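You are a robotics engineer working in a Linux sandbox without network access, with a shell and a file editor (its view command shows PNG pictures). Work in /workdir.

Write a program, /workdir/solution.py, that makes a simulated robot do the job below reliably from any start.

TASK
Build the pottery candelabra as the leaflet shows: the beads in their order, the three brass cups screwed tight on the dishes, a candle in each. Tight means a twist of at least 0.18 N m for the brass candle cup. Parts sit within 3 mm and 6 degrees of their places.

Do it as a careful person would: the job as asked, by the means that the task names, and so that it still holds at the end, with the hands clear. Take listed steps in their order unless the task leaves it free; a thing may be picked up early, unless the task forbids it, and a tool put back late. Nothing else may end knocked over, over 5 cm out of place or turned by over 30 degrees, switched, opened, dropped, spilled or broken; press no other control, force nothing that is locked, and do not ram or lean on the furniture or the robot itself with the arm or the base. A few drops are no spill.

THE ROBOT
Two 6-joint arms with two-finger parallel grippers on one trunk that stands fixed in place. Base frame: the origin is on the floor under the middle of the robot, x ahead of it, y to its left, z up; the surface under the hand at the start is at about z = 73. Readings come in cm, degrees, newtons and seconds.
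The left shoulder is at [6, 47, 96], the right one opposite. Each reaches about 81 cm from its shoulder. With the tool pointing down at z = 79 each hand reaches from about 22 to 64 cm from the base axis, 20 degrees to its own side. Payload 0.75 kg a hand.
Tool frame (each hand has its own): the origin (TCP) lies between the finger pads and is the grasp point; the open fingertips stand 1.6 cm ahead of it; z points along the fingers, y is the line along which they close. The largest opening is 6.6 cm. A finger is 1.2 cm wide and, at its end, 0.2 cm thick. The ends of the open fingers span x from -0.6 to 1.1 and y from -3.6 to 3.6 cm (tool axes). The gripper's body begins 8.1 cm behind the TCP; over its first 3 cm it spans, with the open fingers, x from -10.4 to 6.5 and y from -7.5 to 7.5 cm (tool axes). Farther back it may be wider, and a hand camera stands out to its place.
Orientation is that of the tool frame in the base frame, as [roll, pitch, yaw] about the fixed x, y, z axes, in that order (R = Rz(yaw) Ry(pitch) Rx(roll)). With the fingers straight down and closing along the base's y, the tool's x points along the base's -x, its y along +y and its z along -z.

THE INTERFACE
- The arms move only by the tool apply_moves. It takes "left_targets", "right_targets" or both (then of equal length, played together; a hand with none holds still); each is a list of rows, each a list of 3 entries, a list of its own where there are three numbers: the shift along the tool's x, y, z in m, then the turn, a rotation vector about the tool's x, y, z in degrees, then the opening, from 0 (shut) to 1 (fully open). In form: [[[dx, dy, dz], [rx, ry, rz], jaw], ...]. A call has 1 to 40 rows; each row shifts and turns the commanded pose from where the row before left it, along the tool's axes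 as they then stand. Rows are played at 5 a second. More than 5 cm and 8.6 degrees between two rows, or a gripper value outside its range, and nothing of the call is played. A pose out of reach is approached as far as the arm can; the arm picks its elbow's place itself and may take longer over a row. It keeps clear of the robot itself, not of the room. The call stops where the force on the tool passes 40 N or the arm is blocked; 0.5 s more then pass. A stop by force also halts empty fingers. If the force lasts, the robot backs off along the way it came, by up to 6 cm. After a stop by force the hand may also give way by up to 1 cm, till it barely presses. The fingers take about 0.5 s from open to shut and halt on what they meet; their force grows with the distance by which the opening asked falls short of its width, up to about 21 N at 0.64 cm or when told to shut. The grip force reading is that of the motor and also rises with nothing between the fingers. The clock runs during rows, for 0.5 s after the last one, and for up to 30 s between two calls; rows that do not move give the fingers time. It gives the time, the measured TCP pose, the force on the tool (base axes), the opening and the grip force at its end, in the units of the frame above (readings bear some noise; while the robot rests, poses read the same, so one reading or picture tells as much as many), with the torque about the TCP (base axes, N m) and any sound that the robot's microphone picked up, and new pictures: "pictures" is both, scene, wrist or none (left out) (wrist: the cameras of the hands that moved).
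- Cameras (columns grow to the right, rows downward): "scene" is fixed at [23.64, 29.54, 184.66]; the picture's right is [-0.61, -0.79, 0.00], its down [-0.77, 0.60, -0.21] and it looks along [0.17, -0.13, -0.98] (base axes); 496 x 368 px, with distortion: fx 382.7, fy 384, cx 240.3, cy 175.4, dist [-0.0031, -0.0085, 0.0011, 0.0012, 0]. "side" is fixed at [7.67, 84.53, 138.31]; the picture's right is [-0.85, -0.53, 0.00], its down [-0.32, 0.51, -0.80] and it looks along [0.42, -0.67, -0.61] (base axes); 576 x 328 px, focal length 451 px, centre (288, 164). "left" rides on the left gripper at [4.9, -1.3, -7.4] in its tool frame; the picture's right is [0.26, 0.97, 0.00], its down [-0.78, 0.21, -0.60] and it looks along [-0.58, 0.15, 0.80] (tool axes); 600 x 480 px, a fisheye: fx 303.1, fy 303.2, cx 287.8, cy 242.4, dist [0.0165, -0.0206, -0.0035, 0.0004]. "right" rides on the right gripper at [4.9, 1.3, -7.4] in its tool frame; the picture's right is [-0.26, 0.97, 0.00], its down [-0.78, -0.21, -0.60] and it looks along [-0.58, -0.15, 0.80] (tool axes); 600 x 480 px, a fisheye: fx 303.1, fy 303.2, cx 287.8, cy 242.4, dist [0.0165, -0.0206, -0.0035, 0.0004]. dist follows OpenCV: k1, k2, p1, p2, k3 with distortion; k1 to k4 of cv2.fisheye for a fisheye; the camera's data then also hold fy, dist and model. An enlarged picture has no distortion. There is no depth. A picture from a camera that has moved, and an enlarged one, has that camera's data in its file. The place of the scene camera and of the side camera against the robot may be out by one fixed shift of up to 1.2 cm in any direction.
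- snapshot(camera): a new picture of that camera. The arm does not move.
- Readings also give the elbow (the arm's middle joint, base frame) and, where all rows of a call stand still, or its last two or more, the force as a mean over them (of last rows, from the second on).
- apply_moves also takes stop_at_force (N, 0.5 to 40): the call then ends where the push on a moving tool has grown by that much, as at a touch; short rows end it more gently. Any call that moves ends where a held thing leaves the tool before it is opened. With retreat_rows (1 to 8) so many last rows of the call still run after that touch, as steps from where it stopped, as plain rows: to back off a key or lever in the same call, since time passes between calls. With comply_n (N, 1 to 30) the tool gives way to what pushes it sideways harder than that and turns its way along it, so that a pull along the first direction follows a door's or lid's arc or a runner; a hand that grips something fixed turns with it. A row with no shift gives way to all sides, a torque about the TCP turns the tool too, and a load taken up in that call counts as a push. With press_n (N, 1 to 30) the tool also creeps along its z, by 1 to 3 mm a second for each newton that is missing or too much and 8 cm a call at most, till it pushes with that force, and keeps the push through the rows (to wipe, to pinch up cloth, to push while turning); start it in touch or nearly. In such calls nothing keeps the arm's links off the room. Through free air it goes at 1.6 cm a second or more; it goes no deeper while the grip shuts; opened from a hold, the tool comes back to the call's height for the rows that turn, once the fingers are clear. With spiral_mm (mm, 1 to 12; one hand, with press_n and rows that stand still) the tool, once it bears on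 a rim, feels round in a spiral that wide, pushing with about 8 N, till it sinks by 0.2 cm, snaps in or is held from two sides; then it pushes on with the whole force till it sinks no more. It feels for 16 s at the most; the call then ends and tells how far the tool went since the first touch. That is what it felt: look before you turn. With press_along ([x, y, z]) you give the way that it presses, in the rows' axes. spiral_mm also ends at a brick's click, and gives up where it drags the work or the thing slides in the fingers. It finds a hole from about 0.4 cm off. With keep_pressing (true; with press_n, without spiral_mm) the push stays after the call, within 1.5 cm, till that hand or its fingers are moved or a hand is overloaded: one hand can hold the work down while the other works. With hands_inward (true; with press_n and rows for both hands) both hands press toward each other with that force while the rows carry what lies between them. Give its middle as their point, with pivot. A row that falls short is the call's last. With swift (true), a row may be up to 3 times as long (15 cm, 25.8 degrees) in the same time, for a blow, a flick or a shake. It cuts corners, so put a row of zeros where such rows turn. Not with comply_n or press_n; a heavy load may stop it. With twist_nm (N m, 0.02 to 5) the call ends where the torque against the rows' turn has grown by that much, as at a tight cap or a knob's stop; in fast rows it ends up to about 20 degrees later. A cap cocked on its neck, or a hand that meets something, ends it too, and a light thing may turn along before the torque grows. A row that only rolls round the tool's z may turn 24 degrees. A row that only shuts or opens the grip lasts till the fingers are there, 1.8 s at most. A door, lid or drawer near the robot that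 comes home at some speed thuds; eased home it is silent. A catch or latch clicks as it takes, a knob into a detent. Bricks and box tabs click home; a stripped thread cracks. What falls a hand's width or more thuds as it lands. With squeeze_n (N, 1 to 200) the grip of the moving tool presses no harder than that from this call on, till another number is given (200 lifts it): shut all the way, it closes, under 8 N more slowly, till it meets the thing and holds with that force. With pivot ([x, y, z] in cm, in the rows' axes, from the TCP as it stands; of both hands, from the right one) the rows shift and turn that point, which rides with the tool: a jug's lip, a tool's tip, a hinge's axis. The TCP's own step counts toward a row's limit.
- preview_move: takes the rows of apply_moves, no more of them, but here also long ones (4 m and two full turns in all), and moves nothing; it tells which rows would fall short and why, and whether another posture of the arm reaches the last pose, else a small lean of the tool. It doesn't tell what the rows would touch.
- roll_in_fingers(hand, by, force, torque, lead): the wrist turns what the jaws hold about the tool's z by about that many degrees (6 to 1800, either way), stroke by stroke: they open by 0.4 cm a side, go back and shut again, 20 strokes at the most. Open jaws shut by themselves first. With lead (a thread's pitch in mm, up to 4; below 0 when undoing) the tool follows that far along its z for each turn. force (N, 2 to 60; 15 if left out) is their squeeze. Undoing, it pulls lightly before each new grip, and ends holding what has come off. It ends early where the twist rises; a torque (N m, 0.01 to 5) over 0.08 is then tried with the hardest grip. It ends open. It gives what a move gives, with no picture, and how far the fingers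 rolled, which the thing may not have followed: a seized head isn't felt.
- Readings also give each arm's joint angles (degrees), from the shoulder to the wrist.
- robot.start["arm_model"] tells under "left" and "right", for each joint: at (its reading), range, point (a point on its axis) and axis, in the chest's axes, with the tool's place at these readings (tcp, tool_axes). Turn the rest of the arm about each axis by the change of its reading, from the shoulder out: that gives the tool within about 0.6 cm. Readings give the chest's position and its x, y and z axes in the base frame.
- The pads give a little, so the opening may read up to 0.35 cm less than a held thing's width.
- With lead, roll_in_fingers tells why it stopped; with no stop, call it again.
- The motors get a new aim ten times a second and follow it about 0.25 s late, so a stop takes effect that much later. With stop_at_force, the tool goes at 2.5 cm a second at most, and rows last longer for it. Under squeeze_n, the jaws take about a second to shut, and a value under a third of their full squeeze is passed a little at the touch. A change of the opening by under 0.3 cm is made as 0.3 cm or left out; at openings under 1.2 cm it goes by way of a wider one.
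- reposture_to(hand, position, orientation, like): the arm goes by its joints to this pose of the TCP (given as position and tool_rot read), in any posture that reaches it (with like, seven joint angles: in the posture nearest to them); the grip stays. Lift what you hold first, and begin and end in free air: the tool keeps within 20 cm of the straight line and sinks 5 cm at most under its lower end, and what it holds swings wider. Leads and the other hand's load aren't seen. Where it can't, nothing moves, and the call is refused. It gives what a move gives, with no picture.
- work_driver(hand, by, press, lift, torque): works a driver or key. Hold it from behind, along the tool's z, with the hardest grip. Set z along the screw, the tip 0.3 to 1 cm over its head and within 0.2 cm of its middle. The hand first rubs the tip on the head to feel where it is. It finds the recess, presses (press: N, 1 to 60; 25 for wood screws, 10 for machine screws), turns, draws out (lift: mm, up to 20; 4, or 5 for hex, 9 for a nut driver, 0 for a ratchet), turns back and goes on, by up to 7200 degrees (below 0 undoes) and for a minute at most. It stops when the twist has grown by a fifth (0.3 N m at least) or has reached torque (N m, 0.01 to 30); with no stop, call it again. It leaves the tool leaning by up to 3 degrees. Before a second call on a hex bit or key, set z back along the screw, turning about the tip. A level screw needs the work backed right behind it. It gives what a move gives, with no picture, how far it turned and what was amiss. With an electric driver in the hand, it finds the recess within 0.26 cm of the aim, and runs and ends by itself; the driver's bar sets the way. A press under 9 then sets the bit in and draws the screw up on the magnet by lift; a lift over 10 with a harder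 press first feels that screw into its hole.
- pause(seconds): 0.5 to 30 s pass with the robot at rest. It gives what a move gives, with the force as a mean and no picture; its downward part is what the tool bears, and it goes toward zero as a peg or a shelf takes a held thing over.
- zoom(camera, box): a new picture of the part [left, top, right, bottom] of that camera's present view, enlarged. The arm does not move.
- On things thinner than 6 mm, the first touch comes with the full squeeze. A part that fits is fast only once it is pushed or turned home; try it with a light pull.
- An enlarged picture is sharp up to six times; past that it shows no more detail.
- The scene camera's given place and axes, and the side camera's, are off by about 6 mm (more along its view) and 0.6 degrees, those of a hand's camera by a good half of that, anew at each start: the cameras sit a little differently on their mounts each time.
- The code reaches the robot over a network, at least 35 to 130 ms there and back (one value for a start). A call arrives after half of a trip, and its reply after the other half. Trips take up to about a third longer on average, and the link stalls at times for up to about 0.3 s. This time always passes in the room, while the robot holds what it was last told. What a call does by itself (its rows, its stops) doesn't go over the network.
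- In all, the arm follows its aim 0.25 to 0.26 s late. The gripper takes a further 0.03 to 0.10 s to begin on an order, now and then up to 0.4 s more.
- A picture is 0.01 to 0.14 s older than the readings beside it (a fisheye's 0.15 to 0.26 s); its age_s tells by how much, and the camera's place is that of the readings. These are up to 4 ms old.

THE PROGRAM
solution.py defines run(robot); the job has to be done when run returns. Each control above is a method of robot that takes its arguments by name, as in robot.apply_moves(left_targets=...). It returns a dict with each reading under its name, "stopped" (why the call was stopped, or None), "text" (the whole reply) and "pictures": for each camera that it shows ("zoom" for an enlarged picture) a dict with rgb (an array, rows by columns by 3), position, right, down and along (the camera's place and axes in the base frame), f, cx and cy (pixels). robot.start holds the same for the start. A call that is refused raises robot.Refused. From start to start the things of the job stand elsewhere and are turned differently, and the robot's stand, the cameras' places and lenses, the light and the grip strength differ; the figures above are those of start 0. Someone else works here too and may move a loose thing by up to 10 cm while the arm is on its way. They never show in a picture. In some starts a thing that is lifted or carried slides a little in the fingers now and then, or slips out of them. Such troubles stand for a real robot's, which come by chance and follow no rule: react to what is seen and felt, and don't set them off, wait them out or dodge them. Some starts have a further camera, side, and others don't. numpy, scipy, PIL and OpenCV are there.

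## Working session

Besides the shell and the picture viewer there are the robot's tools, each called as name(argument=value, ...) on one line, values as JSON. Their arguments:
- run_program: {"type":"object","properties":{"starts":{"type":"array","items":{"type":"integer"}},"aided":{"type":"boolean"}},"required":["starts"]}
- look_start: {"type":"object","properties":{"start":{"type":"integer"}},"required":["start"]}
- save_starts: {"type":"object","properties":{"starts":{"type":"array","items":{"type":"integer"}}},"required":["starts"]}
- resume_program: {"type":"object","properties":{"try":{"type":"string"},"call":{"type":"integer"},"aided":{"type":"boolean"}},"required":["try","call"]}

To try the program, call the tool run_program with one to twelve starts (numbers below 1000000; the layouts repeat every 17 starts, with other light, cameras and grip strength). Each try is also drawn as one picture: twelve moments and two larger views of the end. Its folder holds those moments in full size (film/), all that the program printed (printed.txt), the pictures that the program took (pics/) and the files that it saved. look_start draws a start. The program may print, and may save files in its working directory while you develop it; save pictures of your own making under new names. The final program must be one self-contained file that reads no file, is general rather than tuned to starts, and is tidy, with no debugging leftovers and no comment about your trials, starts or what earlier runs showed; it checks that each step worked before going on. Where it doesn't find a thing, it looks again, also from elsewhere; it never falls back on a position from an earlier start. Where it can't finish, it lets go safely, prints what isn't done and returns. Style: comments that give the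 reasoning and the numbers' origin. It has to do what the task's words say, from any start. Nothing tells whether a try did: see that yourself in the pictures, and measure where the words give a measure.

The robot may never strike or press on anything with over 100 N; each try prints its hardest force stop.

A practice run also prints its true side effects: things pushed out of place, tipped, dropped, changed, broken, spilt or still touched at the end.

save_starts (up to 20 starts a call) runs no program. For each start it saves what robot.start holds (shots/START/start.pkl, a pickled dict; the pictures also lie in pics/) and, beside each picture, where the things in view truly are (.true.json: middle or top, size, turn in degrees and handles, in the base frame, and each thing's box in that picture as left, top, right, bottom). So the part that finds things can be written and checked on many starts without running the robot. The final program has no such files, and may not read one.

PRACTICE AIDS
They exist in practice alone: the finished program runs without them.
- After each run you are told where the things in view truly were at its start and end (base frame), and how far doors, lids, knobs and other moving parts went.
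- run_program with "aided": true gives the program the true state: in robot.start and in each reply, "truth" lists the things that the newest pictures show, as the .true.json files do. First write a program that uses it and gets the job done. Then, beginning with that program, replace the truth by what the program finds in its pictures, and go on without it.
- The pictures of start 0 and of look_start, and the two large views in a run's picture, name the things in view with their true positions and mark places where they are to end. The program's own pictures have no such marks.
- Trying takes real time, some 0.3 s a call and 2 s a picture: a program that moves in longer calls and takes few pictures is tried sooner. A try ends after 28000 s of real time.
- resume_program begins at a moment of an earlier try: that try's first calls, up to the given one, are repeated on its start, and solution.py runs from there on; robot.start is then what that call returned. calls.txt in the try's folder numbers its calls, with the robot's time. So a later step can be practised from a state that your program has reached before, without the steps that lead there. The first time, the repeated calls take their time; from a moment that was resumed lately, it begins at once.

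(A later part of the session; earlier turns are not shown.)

run_program(starts=[258,260,261,262,264,265,266,267,268,269,270,271])

```text
start 258: the program ran to its end; ended at 1085 s after 593 calls; force stops 0; side effects: none; picture: runs/027_start258/film.png
truly, at the start (base frame, cm): candelabra base middle [44.1, 2.2, 80.2], turned -5.0 degrees; diamond bead middle [35.8, 20.3, 74.4], turned 14.0 degrees; ball bead middle [29.2, -43.4, 74.6], turned -120.0 degrees; disc bead middle [67.2, 28.8, 74.6], turned -9.0 degrees; drip dish middle [51.1, -25.2, 74.5], turned -27.0 degrees; beeswax candle middle [59.9, 15.4, 77.3], turned 71.0 degrees; ball bead middle [42.4, 46.2, 74.6], turned 167.0 degrees; disc bead middle [59.7, -14.7, 74.6], turned 120.0 degrees; barrel bead middle [44.7, 33.1, 76.4], turned -179.0 degrees; drip dish middle [60.3, -44.6, 73.6], turned -26.0 degrees; beeswax candle middle [57.8, -8.4, 77.3], turned 160.0 degrees; diamond bead middle [28.2, -17.5, 74.2], turned -144.0 degrees; ball bead middle [65.3, 11.2, 75.5], turned 2.0 degrees; disc bead middle [44.5, -43.6, 73.7], turned -86.0 degrees; drip dish middle [69.1, 36.9, 74.5], turned 71.0 degrees; beeswax candle middle [64.4, 22.9, 77.3], turned -142.0 degrees
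truly, at the end (base frame, cm): candelabra base middle [35.8, 11.1, 80.1], turned -8.0 degrees; diamond bead middle [45.8, 9.6, 77.3], turned 131.0 degrees; ball bead middle [25.9, 12.5, 79.1], turned -140.0 degrees; disc bead middle [35.8, 11.0, 79.5], turned -26.0 degrees; drip dish middle [45.4, 9.7, 83.8], turned -67.0 degrees; beeswax candle middle [35.2, 11.0, 90.3], turned 40.0 degrees; ball bead middle [35.9, 11.1, 77.2], turned 155.0 degrees; disc bead middle [25.7, 12.5, 81.4], turned 163.0 degrees; barrel bead middle [35.5, 11.1, 82.7], turned 148.0 degrees; drip dish middle [35.4, 11.2, 85.8], turned 43.0 degrees; beeswax candle middle [25.4, 12.5, 87.2], turned -165.0 degrees; diamond bead middle [26.0, 12.4, 76.3], turned -165.0 degrees; ball bead middle [45.6, 9.7, 80.1], turned -112.0 degrees; disc bead middle [45.5, 9.7, 82.4], turned 82.0 degrees; drip dish middle [25.6, 12.5, 82.7], turned 137.0 degrees; beeswax candle middle [45.2, 9.6, 88.2], turned -163.0 degrees
The cup on rod 1 has taken a twist of 0.27 N m.
The cup on rod 3 has taken a twist of 0.26 N m.
The cup on rod 2 has taken a twist of 0.26 N m.
The candelabra is built.

start 260: the program ran to its end; ended at 1116 s after 616 calls; force stops 0; side effects: none; picture: runs/027_start260/film.png
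truly, at the start (base frame, cm): candelabra base middle [41.5, 14.3, 80.1], turned -63.0 degrees; diamond bead middle [43.0, 33.5, 74.7], turned 39.0 degrees; ball bead middle [49.2, -15.1, 75.5], turned -17.0 degrees; disc bead middle [76.2, 42.2, 74.6], turned -65.0 degrees; drip dish middle [65.3, -11.4, 74.5], turned -57.0 degrees; beeswax candle middle [71.0, 15.0, 77.3], turned 56.0 degrees; ball bead middle [31.3, 52.1, 74.6], turned -26.0 degrees; disc bead middle [66.8, 7.6, 74.6], turned 43.0 degrees; barrel bead middle [40.4, 44.7, 74.7], turned 90.0 degrees; drip dish middle [38.0, -6.5, 73.6], turned 167.0 degrees; beeswax candle middle [58.8, 22.4, 77.3], turned -109.0 degrees; diamond bead middle [57.1, -12.7, 75.1], turned 3.0 degrees; ball bead middle [69.0, 24.1, 75.5], turned 55.0 degrees; disc bead middle [58.7, -21.7, 74.6], turned -158.0 degrees; drip dish middle [61.3, 49.5, 74.5], turned 4.0 degrees; beeswax candle middle [55.4, 48.1, 77.3], turned -115.0 degrees
truly, at the end (base frame, cm): candelabra base middle [30.7, 14.5, 79.4], turned -95.0 degrees; diamond bead middle [31.5, 24.5, 76.2], turned 87.0 degrees; ball bead middle [30.0, 4.5, 79.0], turned 12.0 degrees; disc bead middle [31.6, 24.5, 81.3], turned 167.0 degrees; drip dish middle [30.0, 4.6, 82.6], turned -43.0 degrees; beeswax candle middle [31.6, 24.4, 87.1], turned -58.0 degrees; ball bead middle [31.6, 24.4, 79.0], turned -17.0 degrees; disc bead middle [30.8, 14.5, 78.9], turned -95.0 degrees; barrel bead middle [30.8, 14.5, 82.1], turned -129.0 degrees; drip dish middle [31.7, 24.5, 82.6], turned -156.0 degrees; beeswax candle middle [29.9, 4.6, 87.1], turned -145.0 degrees; diamond bead middle [29.8, 4.6, 76.2], turned 33.0 degrees; ball bead middle [30.7, 14.5,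 76.6], turned -48.0 degrees; disc bead middle [30.0, 4.6, 81.3], turned -119.0 degrees; drip dish middle [30.8, 14.6, 85.2], turned -59.0 degrees; beeswax candle middle [30.8, 14.5, 89.7], turned -168.0 degrees
The cup on rod 1 has taken a twist of 0.25 N m.
The cup on rod 3 has taken a twist of 0.26 N m.
The cup on rod 2 has taken a twist of 0.26 N m.
The candelabra is built.

start 261: the program ran to its end; ended at 1310 s after 805 calls; force stops 0; side effects: none; picture: runs/027_start261/film.png
truly, at the start (base frame, cm): candelabra base middle [48.0, 10.0, 80.3], turned -90.0 degrees; diamond bead middle [37.8, 14.7, 74.6], turned -64.0 degrees; ball bead middle [28.9, -7.5, 74.6], turned -29.0 degrees; disc bead middle [50.8, 39.6, 74.6], turned -2.0 degrees; drip dish middle [49.4, -14.1, 74.5], turned -67.0 degrees; beeswax candle middle [55.5, 19.1, 77.3], turned -119.0 degrees; ball bead middle [30.6, 35.0, 74.6], turned -105.0 degrees; disc bead middle [61.4, 11.1, 74.6], turned 110.0 degrees; barrel bead middle [39.3, 45.6, 76.4], turned 92.0 degrees; drip dish middle [60.6, -26.6, 74.5], turned 83.0 degrees; beeswax candle middle [69.8, 13.0, 77.3], turned -110.0 degrees; diamond bead middle [32.0, -22.6, 74.2], turned -180.0 degrees; ball bead middle [62.4, 20.2, 75.5], turned -46.0 degrees; disc bead middle [57.9, -36.4, 73.7], turned 134.0 degrees; drip dish middle [65.6, 47.6, 74.5], turned -48.0 degrees; beeswax candle middle [58.9, 36.9, 77.3], turned 73.0 degrees
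truly, at the end (base frame, cm): candelabra base middle [28.2, 11.2, 79.4], turned -66.0 degrees; diamond bead middle [24.1, 20.3, 76.2], turned 52.0 degrees; ball bead middle [28.2, 11.2, 76.6], turned -82.0 degrees; disc bead middle [24.2, 20.3, 81.3], turned -41.0 degrees; drip dish middle [32.2, 2.0, 82.6], turned 111.0 degrees; beeswax candle middle [28.2, 11.2, 89.7], turned -148.0 degrees; ball bead middle [24.2, 20.2, 79.0], turned -85.0 degrees; disc bead middle [28.1, 11.2, 78.9], turned -67.0 degrees; barrel bead middle [28.2, 11.2, 82.1], turned 16.0 degrees; drip dish middle [28.1, 11.1, 85.2], turned 130.0 degrees; beeswax candle middle [24.2, 20.3, 87.1], turned 123.0 degrees; diamond bead middle [32.2, 1.9, 76.2], turned 107.0 degrees; ball bead middle [32.3, 2.0, 79.0], turned -113.0 degrees; disc bead middle [32.1, 2.0, 81.3], turned -136.0 degrees; drip dish middle [24.1, 20.4, 82.6], turned -57.0 degrees; beeswax candle middle [32.2, 2.0, 87.1], turned 19.0 degrees
Trouble while trying to put a diamond on rod 1: the diamond is no longer where it was.
The cup on rod 1 has taken a twist of 0.23 N m.
Trouble while trying to put a cup on rod 3: stopped in row 6 (right hand): the held thing left the tool.
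The cup on rod 3 has taken a twist of 0.22 N m.
Trouble while trying to put a cup on rod 2: stopped in row 5 (left hand): the held thing left the tool.
The cup on rod 2 has taken a twist of 0.24 N m.
The candelabra is built.

start 262: the program ran to its end; ended at 1056 s after 581 calls; force stops 0; side effects: none; picture: runs/027_start262/film.png
truly, at the start (base frame, cm): candelabra base middle [48.0, -10.0, 80.3], turned -90.0 degrees; diamond bead middle [38.0, -8.1, 74.7], turned 46.0 degrees; ball bead middle [34.2, -42.3, 74.6], turned 134.0 degrees; disc bead middle [52.0, 17.0, 74.6], turned -90.0 degrees; drip dish middle [45.0, -33.2, 74.5], turned -57.0 degrees; beeswax candle middle [69.1, 7.1, 77.3], turned 153.0 degrees; ball bead middle [32.3, 18.6, 74.6], turned -134.0 degrees; disc bead middle [56.5, 1.1, 74.6], turned 176.0 degrees; barrel bead middle [42.8, 20.3, 76.4], turned -103.0 degrees; drip dish middle [60.5, -43.5, 74.5], turned -90.0 degrees; beeswax candle middle [57.7, -16.5, 77.3], turned -174.0 degrees; diamond bead middle [48.2, -56.5, 74.2], turned 155.0 degrees; ball bead middle [64.5, -12.1, 75.5], turned -91.0 degrees; disc bead middle [40.3, -57.2, 73.7], turned 124.0 degrees; drip dish middle [59.4, 19.5, 74.5], turned 92.0 degrees; beeswax candle middle [50.1, 26.4, 77.3], turned 93.0 degrees
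truly, at the end (base frame, cm): candelabra base middle [31.8, -3.1, 79.4], turned -92.0 degrees; diamond bead middle [31.4, -13.1, 76.2], turned 47.0 degrees; ball bead middle [31.7, -3.1, 76.6], turned -8.0 degrees; disc bead middle [31.3, -13.1, 81.3], turned -174.0 degrees; drip dish middle [31.8, -3.1, 85.2], turned -36.0 degrees; beeswax candle middle [32.1, 6.8, 87.1], turned 28.0 degrees; ball bead middle [32.1, 6.8, 79.0], turned -153.0 degrees; disc bead middle [31.7, -3.1, 78.9], turned -78.0 degrees; barrel bead middle [31.8, -3.1, 82.1], turned -130.0 degrees; drip dish middle [31.4, -13.2, 82.6], turned -30.0 degrees; beeswax candle middle [31.7, -3.2, 89.7], turned -147.0 degrees; diamond bead middle [32.0, 6.8, 76.2], turned -90.0 degrees; ball bead middle [31.3, -13.1, 79.0], turned 31.0 degrees; disc bead middle [32.0, 6.9, 81.3], turned -126.0 degrees; drip dish middle [32.2, 6.9, 82.6], turned 42.0 degrees; beeswax candle middle [31.4, -13.1, 87.1], turned 32.0 degrees
The cup on rod 1 has taken a twist of 0.29 N m.
The cup on rod 3 has taken a twist of 0.31 N m.
The cup on rod 2 has taken a twist of 0.26 N m.
The candelabra is built.

start 264: the program ran to its end; ended at 1073 s after 661 calls; force stops 0; side effects: none; picture: runs/027_start264/film.png
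truly, at the start (base frame, cm): candelabra base middle [34.5, 5.7, 79.9], turned -100.0 degrees; diamond bead middle [43.2, 28.1, 75.1], turned -88.0 degrees; ball bead middle [39.6, -20.2, 75.5], turned -87.0 degrees; disc bead middle [60.1, 45.6, 74.4], turned 112.0 degrees; drip dish middle [49.6, -28.6, 74.5], turned -1.0 degrees; beeswax candle middle [63.2, 15.0, 77.3], turned -134.0 degrees; ball bead middle [35.5, 30.5, 74.6], turned 39.0 degrees; disc bead middle [58.1, 4.5, 74.6], turned -94.0 degrees; barrel bead middle [46.0, 36.3, 76.4], turned 90.0 degrees; drip dish middle [58.5, -39.9, 73.6], turned 73.0 degrees; beeswax candle middle [58.7, 18.0, 77.3], turned 63.0 degrees; diamond bead middle [41.8, -13.8, 75.1], turned -33.0 degrees; ball bead middle [52.9, 17.7, 75.5], turned 67.0 degrees; disc bead middle [37.8, -28.5, 74.3], turned -112.0 degrees; drip dish middle [70.1, 40.0, 74.5], turned -168.0 degrees; beeswax candle middle [53.1, 41.0, 77.3], turned -136.0 degrees
truly, at the end (base frame, cm): candelabra base middle [30.2, 3.3, 79.4], turned -101.0 degrees; diamond bead middle [32.2, 13.1, 76.2], turned -113.0 degrees; ball bead middle [30.1, 3.3, 76.6], turned -81.0 degrees; disc bead middle [32.1, 13.2, 81.3], turned -151.0 degrees; drip dish middle [30.2, 3.2, 85.2], turned -145.0 degrees; beeswax candle middle [32.1, 13.1, 87.1], turned -157.0 degrees; ball bead middle [28.3, -6.4, 79.0], turned -10.0 degrees; disc bead middle [30.2, 3.2, 78.9], turned 134.0 degrees; barrel bead middle [30.2, 3.4, 82.1], turned 44.0 degrees; drip dish middle [28.3, -6.5, 82.6], turned 127.0 degrees; beeswax candle middle [28.2, -6.5, 87.1], turned 28.0 degrees; diamond bead middle [28.3, -6.5, 76.2], turned 4.0 degrees; ball bead middle [32.1, 13.1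, 79.0], turned 64.0 degrees; disc bead middle [28.3, -6.5, 81.3], turned -53.0 degrees; drip dish middle [32.2, 13.1, 82.6], turned -86.0 degrees; beeswax candle middle [30.2, 3.3, 89.7], turned 172.0 degrees
The cup on rod 1 has taken a twist of 0.26 N m.
The cup on rod 3 has taken a twist of 0.24 N m.
The cup on rod 2 has taken a twist of 0.22 N m.
The candelabra is built.

start 265: the program ran to its end; ended at 310 s after 195 calls; force stops 0; side effects: none; picture: runs/027_start265/film.png
truly, at the start (base frame, cm): candelabra base middle [43.2, -10.2, 80.3], turned 84.0 degrees; diamond bead middle [39.2, 11.4, 75.1], turned -48.0 degrees; ball bead middle [53.2, -46.2, 75.5], turned -134.0 degrees; disc bead middle [68.6, 30.9, 74.3], turned -119.0 degrees; drip dish middle [47.7, -29.7, 74.5], turned -22.0 degrees; beeswax candle middle [63.7, 7.9, 77.3], turned 2.0 degrees; ball bead middle [39.5, 18.9, 75.5], turned 10.0 degrees; disc bead middle [66.5, -23.7, 74.6], turned -136.0 degrees; barrel bead middle [35.5, 28.0, 74.7], turned 89.0 degrees; drip dish middle [38.8, -52.5, 73.9], turned -89.0 degrees; beeswax candle middle [56.1, -22.7, 77.3], turned 43.0 degrees; diamond bead middle [34.4, -40.0, 74.2], turned 152.0 degrees; ball bead middle [65.1, -13.5, 75.5], turned 111.0 degrees; disc bead middle [55.5, -55.8, 73.7], turned -59.0 degrees; drip dish middle [51.5, 19.2, 74.5], turned 40.0 degrees; beeswax candle middle [59.8, 21.9, 77.3], turned -159.0 degrees
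truly, at the end (base frame, cm): candelabra base middle [28.2, -3.8, 79.4], turned 64.0 degrees; diamond bead middle [39.2, 11.4, 75.1], turned -48.0 degrees; ball bead middle [53.2, -46.2, 75.5], turned -134.0 degrees; disc bead middle [68.6, 30.9, 74.3], turned -119.0 degrees; drip dish middle [47.7, -29.7, 74.5], turned -22.0 degrees; beeswax candle middle [63.7, 7.9, 77.3], turned 2.0 degrees; ball bead middle [39.5, 18.9, 75.5], turned 10.0 degrees; disc bead middle [66.5, -23.7, 74.6], turned -136.0 degrees; barrel bead middle [35.5, 28.0, 74.7], turned 89.0 degrees; drip dish middle [38.8, -52.5, 73.9], turned -89.0 degrees; beeswax candle middle [56.1, -22.7, 77.3], turned 43.0 degrees; diamond bead middle [23.8, -12.8, 76.2], turned 11.0 degrees; ball bead middle [65.1, -13.5, 75.5], turned 111.0 degrees; disc bead middle [55.5, -55.8, 73.7], turned -59.0 degrees; drip dish middle [51.5, 19.2, 74.5], turned 40.0 degrees; beeswax candle middle [59.8, 21.9, 77.3], turned -159.0 degrees
Trouble while trying to put a diamond on rod 3: the left fingers do not show in their camera.
Trouble while trying to put a diamond on rod 3: the left fingers do not show in their camera.
Trouble while trying to put a diamond on rod 3: the left fingers do not show in their camera.
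Trouble while trying to put a diamond on rod 3: the left fingers do not show in their camera.
Trouble while trying to put a diamond on rod 3: the left fingers do not show in their camera.
Trouble while trying to put a diamond on rod 3: the left fingers do not show in their camera.
Trouble while trying to put a diamond on rod 3: the left fingers do not show in their camera.
Trouble while trying to put a diamond on rod 3: the left fingers do not show in their camera.
Trouble while trying to put a diamond on rod 3: the left fingers do not show in their camera.
Trouble while trying to put a diamond on rod 3: the left fingers do not show in their camera.
Trouble while trying to put a diamond on rod 3: the left fingers do not show in their camera.
Trouble while trying to put a diamond on rod 3: the left fingers do not show in their camera.
Not finished: could not put a diamond on rod 3: the left fingers do not show in their camera.  The steps after that are not done either.

start 266: the program ran to its end; ended at 1187 s after 661 calls; force stops 0; side effects: none; picture: runs/027_start266/film.png
truly, at the start (base frame, cm): candelabra base middle [48.0, 0.0, 80.3], turned -90.0 degrees; diamond bead middle [37.8, 1.8, 74.6], turned 95.0 degrees; ball bead middle [41.1, -18.3, 75.5], turned 165.0 degrees; disc bead middle [53.4, 33.0, 74.6], turned 15.0 degrees; drip dish middle [37.0, -28.7, 74.1], turned -1.0 degrees; beeswax candle middle [61.6, -6.3, 77.3], turned 156.0 degrees; ball bead middle [41.4, 46.4, 74.6], turned -31.0 degrees; disc bead middle [57.7, -16.6, 74.6], turned 60.0 degrees; barrel bead middle [40.6, 29.5, 76.4], turned -63.0 degrees; drip dish middle [60.5, -33.5, 74.5], turned -90.0 degrees; beeswax candle middle [61.0, 3.9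, 77.3], turned -74.0 degrees; diamond bead middle [46.6, -33.5, 75.1], turned 53.0 degrees; ball bead middle [57.3, -1.0, 75.5], turned 172.0 degrees; disc bead middle [51.4, -44.8, 73.7], turned 118.0 degrees; drip dish middle [66.5, 38.6, 74.5], turned -132.0 degrees; beeswax candle middle [59.4, 37.3, 77.3], turned -177.0 degrees
truly, at the end (base frame, cm): candelabra base middle [30.7, 1.4, 79.4], turned -106.0 degrees; diamond bead middle [28.0, -8.2, 76.2], turned 0.0 degrees; ball bead middle [33.3, 11.0, 79.0], turned -152.0 degrees; disc bead middle [30.7, 1.4, 78.9], turned -28.0 degrees; drip dish middle [28.0, -8.3, 82.6], turned 48.0 degrees; beeswax candle middle [33.4, 11.0, 87.1], turned -176.0 degrees; ball bead middle [28.1, -8.3, 79.0], turned -106.0 degrees; disc bead middle [33.4, 11.1, 81.3], turned 77.0 degrees; barrel bead middle [30.7, 1.3, 82.1], turned -91.0 degrees; drip dish middle [33.4, 10.9, 82.6], turned -60.0 degrees; beeswax candle middle [28.0, -8.3, 87.1], turned -104.0 degrees; diamond bead middle [33.4, 10.9, 76.2], turned 32.0 degrees; ball bead middle [30.6, 1.4, 76.6], turned -76.0 degrees; disc bead middle [28.1, -8.2, 81.3], turned -146.0 degrees; drip dish middle [30.7, 1.3, 85.2], turned -165.0 degrees; beeswax candle middle [30.7, 1.4, 89.7], turned 133.0 degrees
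Trouble while trying to put a diamond on rod 1: stopped in row 6 (left hand): the held thing left the tool.
Trouble while trying to put a ball on rod 1: stopped in row 7 (right hand): the held thing left the tool.
Trouble while trying to put a disc on rod 3: stopped in row 5 (right hand): the held thing left the tool.
Trouble while trying to put a barrel on rod 2: stopped in row 7 (left hand): the held thing left the tool.
The cup on rod 1 has taken a twist of 0.26 N m.
The cup on rod 3 has taken a twist of 0.27 N m.
The cup on rod 2 has taken a twist of 0.26 N m.
The candelabra is built.

start 267: the program ran to its end; ended at 1136 s after 620 calls; force stops 0; side effects: none; picture: runs/027_start267/film.png
truly, at the start (base frame, cm): candelabra base middle [41.0, 4.2, 80.0], turned -43.0 degrees; diamond bead middle [55.0, 22.9, 75.1], turned -3.0 degrees; ball bead middle [35.5, -28.8, 74.6], turned -42.0 degrees; disc bead middle [60.1, 31.6, 74.6], turned 44.0 degrees; drip dish middle [59.1, -35.3, 74.5], turned -103.0 degrees; beeswax candle middle [62.8, 17.9, 77.3], turned -35.0 degrees; ball bead middle [38.5, 40.7, 74.6], turned -123.0 degrees; disc bead middle [60.9, -2.6, 74.6], turned -93.0 degrees; barrel bead middle [41.5, 30.4, 75.5], turned 50.0 degrees; drip dish middle [36.1, -15.1, 73.6], turned 116.0 degrees; beeswax candle middle [66.8, -3.0, 77.3], turned 60.0 degrees; diamond bead middle [49.0, -14.5, 75.1], turned -90.0 degrees; ball bead middle [68.2, 18.5, 75.5], turned -93.0 degrees; disc bead middle [50.8, -33.7, 74.6], turned 178.0 degrees; drip dish middle [58.9, 42.8, 74.5], turned -27.0 degrees; beeswax candle middle [74.6, 33.5, 77.3], turned 2.0 degrees
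truly, at the end (base frame, cm): candelabra base middle [29.7, 1.6, 79.4], turned -43.0 degrees; diamond bead middle [22.2, 8.4, 76.2], turned -158.0 degrees; ball bead middle [29.7, 1.7, 76.6], turned -100.0 degrees; disc bead middle [37.0, -5.2, 81.3], turned 20.0 degrees; drip dish middle [29.7, 1.7, 85.2], turned -140.0 degrees; beeswax candle middle [29.7, 1.7, 89.7], turned -70.0 degrees; ball bead middle [22.3, 8.4, 79.0], turned 109.0 degrees; disc bead middle [29.6, 1.6, 78.9], turned -44.0 degrees; barrel bead middle [29.6, 1.7, 82.1], turned 12.0 degrees; drip dish middle [37.1, -5.1, 82.6], turned 123.0 degrees; beeswax candle middle [22.3, 8.3, 87.1], turned 28.0 degrees; diamond bead middle [37.0, -5.1, 76.2], turned -73.0 degrees; ball bead middle [37.0, -5.1, 79.0], turned -179.0 degrees; disc bead middle [22.3, 8.5, 81.3], turned -55.0 degrees; drip dish middle [22.3, 8.3, 82.6], turned -180.0 degrees; beeswax candle middle [37.0, -5.2, 87.1], turned -45.0 degrees
The cup on rod 1 has taken a twist of 0.27 N m.
The cup on rod 3 has taken a twist of 0.29 N m.
The cup on rod 2 has taken a twist of 0.27 N m.
The candelabra is built.

start 268: the program ran to its end; ended at 1098 s after 586 calls; force stops 0; side effects: none; picture: runs/027_start268/film.png
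truly, at the start (base frame, cm): candelabra base middle [46.3, 3.6, 80.3], turned 142.0 degrees; diamond bead middle [46.1, 24.1, 75.1], turned -172.0 degrees; ball bead middle [31.6, -24.4, 74.6], turned 26.0 degrees; disc bead middle [59.2, 25.4, 74.6], turned -15.0 degrees; drip dish middle [52.5, -28.5, 74.5], turned -90.0 degrees; beeswax candle middle [67.4, 8.5, 77.3], turned -1.0 degrees; ball bead middle [30.4, 26.8, 74.6], turned -82.0 degrees; disc bead middle [66.8, -13.8, 74.6], turned 35.0 degrees; barrel bead middle [43.4, 31.7, 76.4], turned 129.0 degrees; drip dish middle [52.2, -46.1, 73.6], turned 170.0 degrees; beeswax candle middle [59.5, -13.7, 77.3], turned 25.0 degrees; diamond bead middle [49.8, -21.1, 75.1], turned 155.0 degrees; ball bead middle [68.8, 17.6, 75.5], turned 167.0 degrees; disc bead middle [48.6, -37.7, 74.6], turned -11.0 degrees; drip dish middle [53.3, 37.4, 74.5], turned 38.0 degrees; beeswax candle middle [71.5, 33.3, 77.3], turned -70.0 degrees
truly, at the end (base frame, cm): candelabra base middle [35.9, -7.1, 80.0], turned 165.0 degrees; diamond bead middle [26.4, -4.4, 76.3], turned 101.0 degrees; ball bead middle [26.3, -4.5, 79.1], turned 111.0 degrees; disc bead middle [45.4, -9.7, 82.3], turned 3.0 degrees; drip dish middle [26.2, -4.5, 82.7], turned -47.0 degrees; beeswax candle middle [45.2, -9.8, 88.1], turned -24.0 degrees; ball bead middle [45.6, -9.7, 80.0], turned 113.0 degrees; disc bead middle [26.2, -4.4, 81.4], turned 112.0 degrees; barrel bead middle [35.9, -7.1, 82.6], turned 71.0 degrees; drip dish middle [35.6, -7.0, 85.8], turned -77.0 degrees; beeswax candle middle [35.4, -7.1, 90.2], turned 86.0 degrees; diamond bead middle [45.7, -9.7, 77.2], turned -161.0 degrees; ball bead middle [36.0, -7.1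, 77.2], turned 72.0 degrees; disc bead middle [35.9, -7.1, 79.5], turned 40.0 degrees; drip dish middle [45.3, -9.7, 83.6], turned -139.0 degrees; beeswax candle middle [25.9, -4.4, 87.2], turned -126.0 degrees
The cup on rod 1 has taken a twist of 0.27 N m.
The cup on rod 3 has taken a twist of 0.27 N m.
The cup on rod 2 has taken a twist of 0.34 N m.
The candelabra is built.

start 269: the program ran to its end; ended at 1267 s after 642 calls; force stops 0; side effects: none; picture: runs/027_start269/film.png
truly, at the start (base frame, cm): candelabra base middle [41.1, 14.6, 80.2], turned 0.0 degrees; diamond bead middle [29.6, 1.8, 74.2], turned 121.0 degrees; ball bead middle [30.8, -12.4, 74.6], turned -93.0 degrees; disc bead middle [64.8, 48.8, 74.6], turned -131.0 degrees; drip dish middle [50.1, -30.7, 74.3], turned -156.0 degrees; beeswax candle middle [66.4, 2.5, 77.3], turned -103.0 degrees; ball bead middle [32.7, 39.3, 74.6], turned -10.0 degrees; disc bead middle [58.9, 2.6, 74.6], turned -78.0 degrees; barrel bead middle [44.3, 41.5, 76.4], turned 112.0 degrees; drip dish middle [61.5, -23.9, 74.5], turned 124.0 degrees; beeswax candle middle [54.2, -11.5, 77.3], turned -98.0 degrees; diamond bead middle [59.6, -13.1, 75.1], turned 11.0 degrees; ball bead middle [65.0, 11.9, 75.5], turned -23.0 degrees; disc bead middle [40.6, -22.7, 74.6], turned -78.0 degrees; drip dish middle [54.8, 46.7, 74.5], turned -31.0 degrees; beeswax candle middle [67.3, 36.6, 77.3], turned -11.0 degrees
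truly, at the end (base frame, cm): candelabra base middle [34.9, 10.5, 80.0], turned 3.0 degrees; diamond bead middle [25.0, 10.0, 76.3], turned 71.0 degrees; ball bead middle [24.8, 9.9, 79.1], turned -155.0 degrees; disc bead middle [24.7, 9.9, 81.4], turned 125.0 degrees; drip dish middle [34.6, 10.6, 85.8], turned 138.0 degrees; beeswax candle middle [24.6, 10.0, 87.2], turned -12.0 degrees; ball bead middle [44.8, 11.1, 80.0], turned 70.0 degrees; disc bead middle [34.8, 10.5, 79.4], turned 40.0 degrees; barrel bead middle [34.8, 10.5, 82.6], turned 87.0 degrees; drip dish middle [44.6, 11.0, 83.6], turned -143.0 degrees; beeswax candle middle [34.4, 10.5, 90.2], turned -111.0 degrees; diamond bead middle [44.9, 11.0, 77.2], turned 14.0 degrees; ball bead middle [34.9, 10.5, 77.1], turned 77.0 degrees; disc bead middle [44.7, 11.0, 82.2], turned -158.0 degrees; drip dish middle [24.7, 10.0, 82.7], turned -128.0 degrees; beeswax candle middle [44.5, 11.0, 88.0], turned -44.0 degrees
Trouble while trying to put a diamond on rod 3: no hand can get at one.
Trouble while trying to put a diamond on rod 3: no hand can get at one.
Trouble while trying to put a diamond on rod 3: no grip on the diamond will do.
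Trouble while trying to put a ball on rod 1: the ball is not where it was seen.
The cup on rod 1 has taken a twist of 0.27 N m.
The cup on rod 3 has taken a twist of 0.28 N m.
The cup on rod 2 has taken a twist of 0.27 N m.
The candelabra is built.

start 270: the program ran to its end; ended at 1127 s after 589 calls; force stops 0; side effects: none; picture: runs/027_start270/film.png
truly, at the start (base frame, cm): candelabra base middle [50.1, -4.1, 80.3], turned -88.0 degrees; diamond bead middle [37.7, 0.8, 74.6], turned 80.0 degrees; ball bead middle [56.0, -59.4, 74.9], turned -78.0 degrees; disc bead middle [66.5, 25.5, 74.6], turned 112.0 degrees; drip dish middle [52.5, -38.5, 74.5], turned -90.0 degrees; beeswax candle middle [63.0, -1.5, 77.3], turned 143.0 degrees; ball bead middle [46.5, 16.1, 75.5], turned 121.0 degrees; disc bead middle [60.0, -22.1, 74.6], turned 124.0 degrees; barrel bead middle [42.8, 28.3, 76.4], turned -40.0 degrees; drip dish middle [23.8, -32.8, 73.6], turned 50.0 degrees; beeswax candle middle [68.6, -21.6, 77.3], turned -85.0 degrees; diamond bead middle [61.5, -49.7, 75.1], turned 86.0 degrees; ball bead middle [65.5, -12.8, 75.5], turned 58.0 degrees; disc bead middle [31.3, -49.4, 73.7], turned 40.0 degrees; drip dish middle [56.1, 18.1, 74.5], turned -67.0 degrees; beeswax candle middle [50.3, 29.3, 77.3], turned 19.0 degrees
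truly, at the end (base frame, cm): candelabra base middle [29.6, -1.5, 79.4], turned -108.0 degrees; diamond bead middle [26.6, -10.9, 76.2], turned 180.0 degrees; ball bead middle [32.8, 8.0, 79.0], turned -51.0 degrees; disc bead middle [29.6, -1.6, 78.9], turned 100.0 degrees; drip dish middle [26.6, -11.0, 82.6], turned -41.0 degrees; beeswax candle middle [32.7, 8.1, 87.1], turned 159.0 degrees; ball bead middle [26.6, -11.0, 79.0], turned 79.0 degrees; disc bead middle [32.8, 8.0, 81.3], turned 142.0 degrees; barrel bead middle [29.6, -1.4, 82.1], turned -67.0 degrees; drip dish middle [29.6, -1.5, 85.2], turned -37.0 degrees; beeswax candle middle [26.6, -11.0, 87.1], turned -34.0 degrees; diamond bead middle [32.7, 8.0, 76.2], turned 103.0 degrees; ball bead middle [29.6, -1.5, 76.6], turned -180.0 degrees; disc bead middle [26.6, -11.1, 81.3], turned -146.0 degrees; drip dish middle [32.8, 8.1, 82.6], turned -92.0 degrees; beeswax candle middle [29.7, -1.5, 89.7], turned -23.0 degrees
Trouble while trying to put a disc on rod 2: the disc is no longer where it was.
The cup on rod 1 has taken a twist of 0.28 N m.
The cup on rod 3 has taken a twist of 0.26 N m.
The cup on rod 2 has taken a twist of 0.27 N m.
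The candelabra is built.

start 271: the program ran to its end; ended at 1032 s after 571 calls; force stops 0; side effects: none; picture: runs/027_start271/film.png
truly, at the start (base frame, cm): candelabra base middle [43.5, 0.7, 80.3], turned -83.0 degrees; diamond bead middle [39.3, 19.3, 75.1], turned 113.0 degrees; ball bead middle [34.9, -21.4, 74.6], turned -70.0 degrees; disc bead middle [54.5, 24.6, 74.6], turned -176.0 degrees; drip dish middle [59.8, -31.1, 74.5], turned 92.0 degrees; beeswax candle middle [54.3, 7.4, 77.3], turned 86.0 degrees; ball bead middle [48.5, 35.7, 75.5], turned 161.0 degrees; disc bead middle [57.2, 0.7, 74.6], turned 68.0 degrees; barrel bead middle [42.2, 37.6, 76.4], turned -102.0 degrees; drip dish middle [44.3, -36.8, 74.5], turned -104.0 degrees; beeswax candle middle [52.3, -20.3, 77.3], turned -176.0 degrees; diamond bead middle [28.4, -30.9, 74.2], turned 177.0 degrees; ball bead middle [62.4, 10.7, 75.5], turned -27.0 degrees; disc bead middle [27.7, -39.7, 73.7], turned 16.0 degrees; drip dish middle [56.0, 40.9, 74.3], turned 2.0 degrees; beeswax candle middle [54.1, 35.4, 77.3], turned -5.0 degrees
truly, at the end (base frame, cm): candelabra base middle [30.5, 2.5, 79.4], turned -103.0 degrees; diamond bead middle [32.7, 12.3, 76.2], turned 119.0 degrees; ball bead middle [28.2, -7.2, 79.0], turned 173.0 degrees; disc bead middle [32.7, 12.3, 81.3], turned 146.0 degrees; drip dish middle [28.2, -7.3, 82.6], turned 136.0 degrees; beeswax candle middle [32.7, 12.2, 87.1], turned 113.0 degrees; ball bead middle [32.8, 12.2, 79.0], turned 124.0 degrees; disc bead middle [30.4, 2.4, 78.9], turned 169.0 degrees; barrel bead middle [30.5, 2.5, 82.1], turned -140.0 degrees; drip dish middle [30.4, 2.5, 85.2], turned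 106.0 degrees; beeswax candle middle [28.2, -7.2, 87.1], turned -151.0 degrees; diamond bead middle [28.1, -7.2, 76.2], turned 122.0 degrees; ball bead middle [30.5, 2.5, 76.6], turned 27.0 degrees; disc bead middle [28.2, -7.3, 81.3], turned 178.0 degrees; drip dish middle [32.7, 12.2, 82.6], turned 39.0 degrees; beeswax candle middle [30.5, 2.5, 89.7], turned -52.0 degrees
The cup on rod 1 has taken a twist of 0.27 N m.
The cup on rod 3 has taken a twist of 0.27 N m.
The cup on rod 2 has taken a twist of 0.26 N m.
The candelabra is built.
```

```bash
cd /workdir && grep -h "camera" runs/027_start265/debug.txt | grep -v TROUBLE | cut -c1-150; echo; grep -h "] camera" runs/02[4-7]*/debug.txt | sed 's/np.float64//g' | awk '{print $(NF-1), $NF}' | tr -d '[](),' | sort -n | awk '{printf "%s/%s ", $1, $2}'; echo; grep -v "  follow" runs/027_start269/debug.txt | sed -n '/===== put a diamond on rod 3/,/===== put a ball on rod 3/p' | grep -E "grasp|TROUBLE|locate|survey|blocker|=====|set down" | cut -c1-220; ls runs/027_start265/im_*left.png | tail -3
```

```text
[12 17s] camera right [-0.19  0.07 -0.07] [ 0.09  0.   -0.18] [np.float64(0.97), np.float64(0.92)]
[59 115s] camera left [ 0.83 -0.02 -0.25] [-0.19 -0.03  0.44] [np.float64(0.68), np.float64(0.65)]
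[71 135s] camera left [ 0.84 -0.03 -0.25] [-0.18 -0.03  0.44] [np.float64(0.68), np.float64(0.65)]
[83 154s] camera left [ 0.85 -0.04 -0.29] [-0.17 -0.03  0.42] [np.float64(0.7), np.float64(0.65)]
[97 174s] camera left [ 0.84 -0.03 -0.26] [-0.18 -0.03  0.43] [np.float64(0.68), np.float64(0.65)]
[109 192s] camera left [ 0.86 -0.05 -0.32] [-0.16 -0.03  0.39] [np.float64(0.69), np.float64(0.65)]
[121 210s] camera left [ 0.88 -0.09 -0.41] [-0.14 -0.02  0.34] [np.float64(0.71), np.float64(0.65)]
[133 228s] camera left [ 0.83 -0.02 -0.23] [-0.19 -0.04  0.45] [np.float64(0.67), np.float64(0.65)]
[145 244s] camera left [ 0.86 -0.06 -0.34] [-0.16 -0.03  0.39] [np.float64(0.7), np.float64(0.65)]
[157 259s] camera left [ 0.81  0.   -0.18] [-0.21 -0.04  0.48] [np.float64(0.66), np.float64(0.65)]
[169 274s] camera left [ 0.84 -0.03 -0.27] [-0.18 -0.03  0.43] [np.float64(0.67), np.float64(0.65)]
[181 289s] camera left [ 0.83 -0.02 -0.25] [-0.18 -0.04  0.44] [np.float64(0.67), np.float64(0.65)]
[193 306s] camera left [ 0.86 -0.05 -0.32] [-0.16 -0.02  0.4 ] [np.float64(0.7), np.float64(0.65)]

0.66/0.65 0.67/0.65 0.67/0.65 0.67/0.65 0.68/0.65 0.68/0.65 0.68/0.65 0.69/0.65 0.7/0.65 0.7/0.65 0.7/0.65 0.71/0.65 0.91/0.96 0.92/0.97 0.93/0.95 0.93/0.97 0.94/0.95 0.95/0.97 0.95/0.97 0.96/0.93 0.96/0.94 0.96/0.94 0.96/0.96 0.96/0.97 0.96/0.97 0.96/0.98 0.96/0.98 0.97/0.92 0.97/0.96 0.97/0.96 0.97/0.96 0.97/0.97 0.97/0.97 0.97/0.98 0.97/0.98 0.97/0.98 0.97/0.98 0.97/0.98 0.97/0.98 0.98/0.92 0.98/0.94 0.98/0.95 0.98/0.95 0.98/0.96 0.98/0.96 0.98/0.96 0.98/0.96 0.98/0.96 0.98/0.96 0.98/0.97 0.98/0.97 0.98/0.97 0.98/0.97 0.98/0.97 0.98/0.97 0.98/0.97 0.98/0.97 0.98/0.97 0.98/0.98 0.98/0.98 0.98/0.98 0.98/0.98 0.98/0.98 0.98/0.98 0.98/0.98 0.98/0.99 0.99/0.95 0.99/0.97 0.99/0.98 0.99/0.98 0.99/0.98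 0.99/0.98 0.99/0.98 0.99/0.98 0.99/0.98 0.99/0.98 0.99/0.98 0.99/0.98 0.99/0.98 0.99/0.99 0.99/0.99 0.99/0.99 0.99/0.99 0.99/0.99 0.99/0.99 
[63 124s] ===== put a diamond on rod 3
[63 124s] grasp right diamond [ 59.95 -13.44  75.13] cost 7.7 lean 45 [ 19.28  67.74  45.26  49.89  61.93 -95.32]
[66 134s] locate diamond 0.75 len 43 [ 60.03 -12.36  75.99] [0.08 1.08 0.86] axis [-0.02 -0.01  1.  ] [2.43 2.01 1.37 1.37 1.35 1.33]
[66 134s] grasp right diamond [ 60.03 -12.36  75.12] cost 37.9 lean 25 [ 35.72  58.29  56.68 -14.65  41.67  32.05]
[67 146s] locate diamond 0.73 len 48 [ 60.19 -12.8   75.69] [ 0.16 -0.44  0.57] axis [0.   0.01 1.  ] [2.45 2.44 2.32 2.32 2.32 2.31]
[67 146s] TROUBLE no hand can get at one
[78 158s] survey [35.5  11.5  74.98] ['dish 62 -24 0.89', 'ball 66 12 0.85', 'diamond 60 -13 0.83', 'dish 56 47 0.82', 'disc 41 -23 0.80', 'ball 33 40 0.80', 'ball 31 -12 0.79', 'barrel 45 42 0.79', 'dish 50 -31 0.76', '
[78 158s] grasp right diamond [ 59.99 -13.39  75.13] cost 9.2 lean 45 [ 19.3   67.92  44.88  49.81  62.04 -95.14]
[79 177s] grasp right diamond [ 59.99 -13.39  75.13] cost 7.7 lean 45 [ 19.3   67.92  44.88  49.81  62.04 -95.14]
[80 182s] locate diamond 0.76 len 44 [ 60.04 -12.34  76.01] [0.05 1.05 0.88] axis [-0.02 -0.01  1.  ] [2.46 1.99 1.38 1.37 1.37 1.35]
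[80 182s] grasp right diamond [ 60.04 -12.34  75.13] cost 38.6 lean 25 [ 35.73  58.23  56.84 -14.73  41.44  32.15]
[81 193s] locate diamond 0.66 len 46 [ 60.18 -12.8   75.69] [ 0.14 -0.46  0.56] axis [0.   0.01 1.  ] [2.22 2.19 2.11 2.1  2.1  2.07]
[81 193s] TROUBLE no hand can get at one
[92 204s] survey [35.5  11.5  74.98] ['dish 62 -24 0.89', 'ball 66 12 0.84', 'dish 56 47 0.82', 'diamond 60 -13 0.82', 'ball 33 40 0.80', 'disc 41 -23 0.80', 'barrel 45 42 0.79', 'ball 31 -12 0.79', 'dish 50 -31 0.78', '
[92 204s] grasp right diamond [ 60.04 -13.34  75.13] cost 10.0 lean 45 [ 19.33  68.11  44.48  49.73  62.17 -94.95]
[93 220s] grasp right diamond [ 60.04 -13.34  75.13] cost 8.8 lean 45 [ 19.33  68.11  44.48  49.73  62.17 -94.95]
[94 225s] locate diamond 0.78 len 44 [ 60.03 -12.3   75.96] [-0.    1.05  0.84] axis [-0.01 -0.01  1.  ] [2.52 2.5  1.41 1.4  1.39 1.31]
[94 225s] grasp right diamond [ 60.03 -12.3   75.12] cost 46.6 lean 15 [34.33 66.6  37.17 -5.98 61.3  23.88]
[95 236s] locate diamond 0.73 len 48 [ 60.2  -12.69  75.7 ] [ 0.17 -0.39  0.58] axis [-0.    0.01  1.  ] [2.5  2.49 2.36 2.35 2.35 2.34]
[95 236s] grasp right diamond [ 60.2  -12.69  75.11] cost 22.5 lean 50 [ 19.86  63.23  57.37  60.65  50.52 -99.89]
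[96 247s] locate diamond 0.80 len 43 [ 60.07 -12.33  76.05] [-0.13  0.35  0.93] axis [-0.01 -0.02  1.  ] [2.61 2.48 1.9  1.4  1.37 1.36]
[96 247s] grasp right diamond [ 60.07 -12.33  75.13] cost 47.2 lean 15 [34.21 66.56 37.25 -5.72 61.2  23.74]
[97 257s] locate diamond 0.75 len 48 [ 60.2  -12.68  75.7 ] [ 0.14 -0.35  0.57] axis [-0.01  0.01  1.  ] [2.57 2.56 2.45 2.44 2.42 2.41]
[97 257s] grasp right diamond [ 60.2  -12.68  75.11] cost 26.1 lean 50 [  19.83   63.19   57.6    61.11   50.37 -100.46]
[98 265s] locate diamond 0.83 len 43 [ 60.03 -12.34  76.05] [-0.18  0.35  0.93] axis [-0.01 -0.02  1.  ] [2.7  2.6  2.59 2.58 1.94 1.58]
[98 265s] grasp right diamond [ 60.03 -12.34  75.12] cost 46.3 lean 15 [34.25 66.66 37.01 -5.77 61.51 23.74]
[99 274s] locate diamond 0.73 len 48 [ 60.16 -12.74  75.57] [ 0.13 -0.41  0.45] axis [-0.01  0.    1.  ] [2.5  2.49 2.4  2.39 2.38 2.38]
[99 274s] TROUBLE no grip on the diamond will do
[110 283s] survey [35.5  11.5  74.98] ['dish 62 -24 0.88', 'ball 66 12 0.84', 'dish 56 48 0.82', 'diamond 60 -13 0.81', 'disc 41 -22 0.80', 'ball 33 41 0.80', 'barrel 45 43 0.79', 'ball 31 -12 0.79', 'dish 50 -31 0.76', 
[110 283s] blocker candle
[110 283s] grasp right candle [ 54.57 -11.21  77.29] cost 16.2 lean 20 [ 41.03  51.68  59.65 -16.98  55.36  52.69]
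[111 297s] grasp right candle [ 54.57 -11.21  77.29] cost 15.1 lean 15 [38.23 51.92 58.09 -6.65 56.2  24.86]
[112 301s] locate candle 0.77 len 26 [ 54.63 -11.15  77.89] [0.07 0.05 0.6 ] axis [-0.01  0.01  1.  ] [2.11 2.08 2.01 1.58 1.32 1.27]
[112 301s] grasp right candle [ 54.63 -11.15  77.32] cost 15.7 lean 15 [ 39.44  52.92  56.22 -10.66  58.34  37.55]
[116 307s] at grasp [ 0.    0.07 -0.03]
[118 310s] set down right candle [ 30.  -24.   76.4] [0. 0. 1.] cost 3.0
[123 320s] grasp right diamond [ 60.03 -12.8   75.13] cost 3.1 lean 40 [ 27.35  53.25  73.23  45.22  22.5  -62.61]
[124 324s] locate diamond 0.77 len 45 [ 60.07 -12.42  75.79] [0.04 0.38 0.65] axis [-0.02 -0.    1.  ] [2.55 2.54 2.45 2.44 2.44 2.43]
[124 324s] grasp right diamond [ 60.07 -12.42  75.12] cost 3.2 lean 45 [ 24.69  55.17  72.29  63.88  28.63 -89.92]
[128 333s] at grasp [ 0.12  0.16 -0.02]
[142 355s] ===== put a ball on rod 2
[142 355s] grasp left ball [65.89 12.61 75.49] cost -3.0 lean 40 [29.86 60.98 56.07 -0.   22.94 -0.  ]
[145 366s] locate ball 0.90 len 22 [65.51 12.49 75.52] [-0.38 -0.12  0.03] axis [ 0.   -0.01  1.  ] [2.71 2.7  2.67 2.25 2.22 2.22]
[145 366s] grasp left ball [65.51 12.49 75.52] cost -3.8 lean 40 [30.29 60.55 56.61 -1.49 23.44  1.12]
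[149 373s] at grasp [-0.06  0.03  0.07]
[165 405s] ===== put a ball on rod 1
[165 405s] grasp left ball [ 30.98 -11.67  74.58] cost 1.2 lean 20 [66.94 60.57 51.39 -0.   48.03  0.  ]
[166 411s] locate ball 0.36 len 14 [33.34 -9.96 74.39] [ 2.36  1.71 -0.19] axis [ 0.35 -0.84  0.41] [0.94 0.94 0.92 0.91 0.91 0.9 ]
[166 411s] TROUBLE the ball is not where it was seen
[177 419s] survey [35.5  11.5  74.98] ['dish 62 -24 0.89', 'dish 56 48 0.81', 'disc 41 -22 0.80', 'ball 33 41 0.80', 'barrel 45 43 0.80', 'ball 36 -7 0.79', 'dish 50 -31 0.77', 'disc 66 50 0.75', 'cup 60 40 0.75', 'cup 5
[177 419s] grasp left ball [35.5  -6.62 74.59] cost 2.9 lean 25 [62.79 52.28 69.92 -8.85 33.56 17.94]
[178 432s] grasp left ball [35.5  -6.62 74.59] cost 1.6 lean 20 [62.43 54.78 63.27 -5.68 42.45 14.78]
[179 437s] locate ball 0.82 len 22 [36.13 -7.51 74.03] [ 0.63 -0.9  -0.56] axis [-0.01 -0.01  1.  ] [2.44 2.44 2.36 2.3  2.29 2.08]
[179 437s] grasp left ball [36.13 -7.51 74.62] cost 2.3 lean 30 [ 63.29  52.34  71.65 -14.9   27.35  23.52]
[183 445s] at grasp [-0.02  0.16  0.01]
[199 467s] ===== put a ball on rod 3
runs/027_start265/im_0169_left.png
runs/027_start265/im_0181_left.png
runs/027_start265/im_0193_left.png
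```

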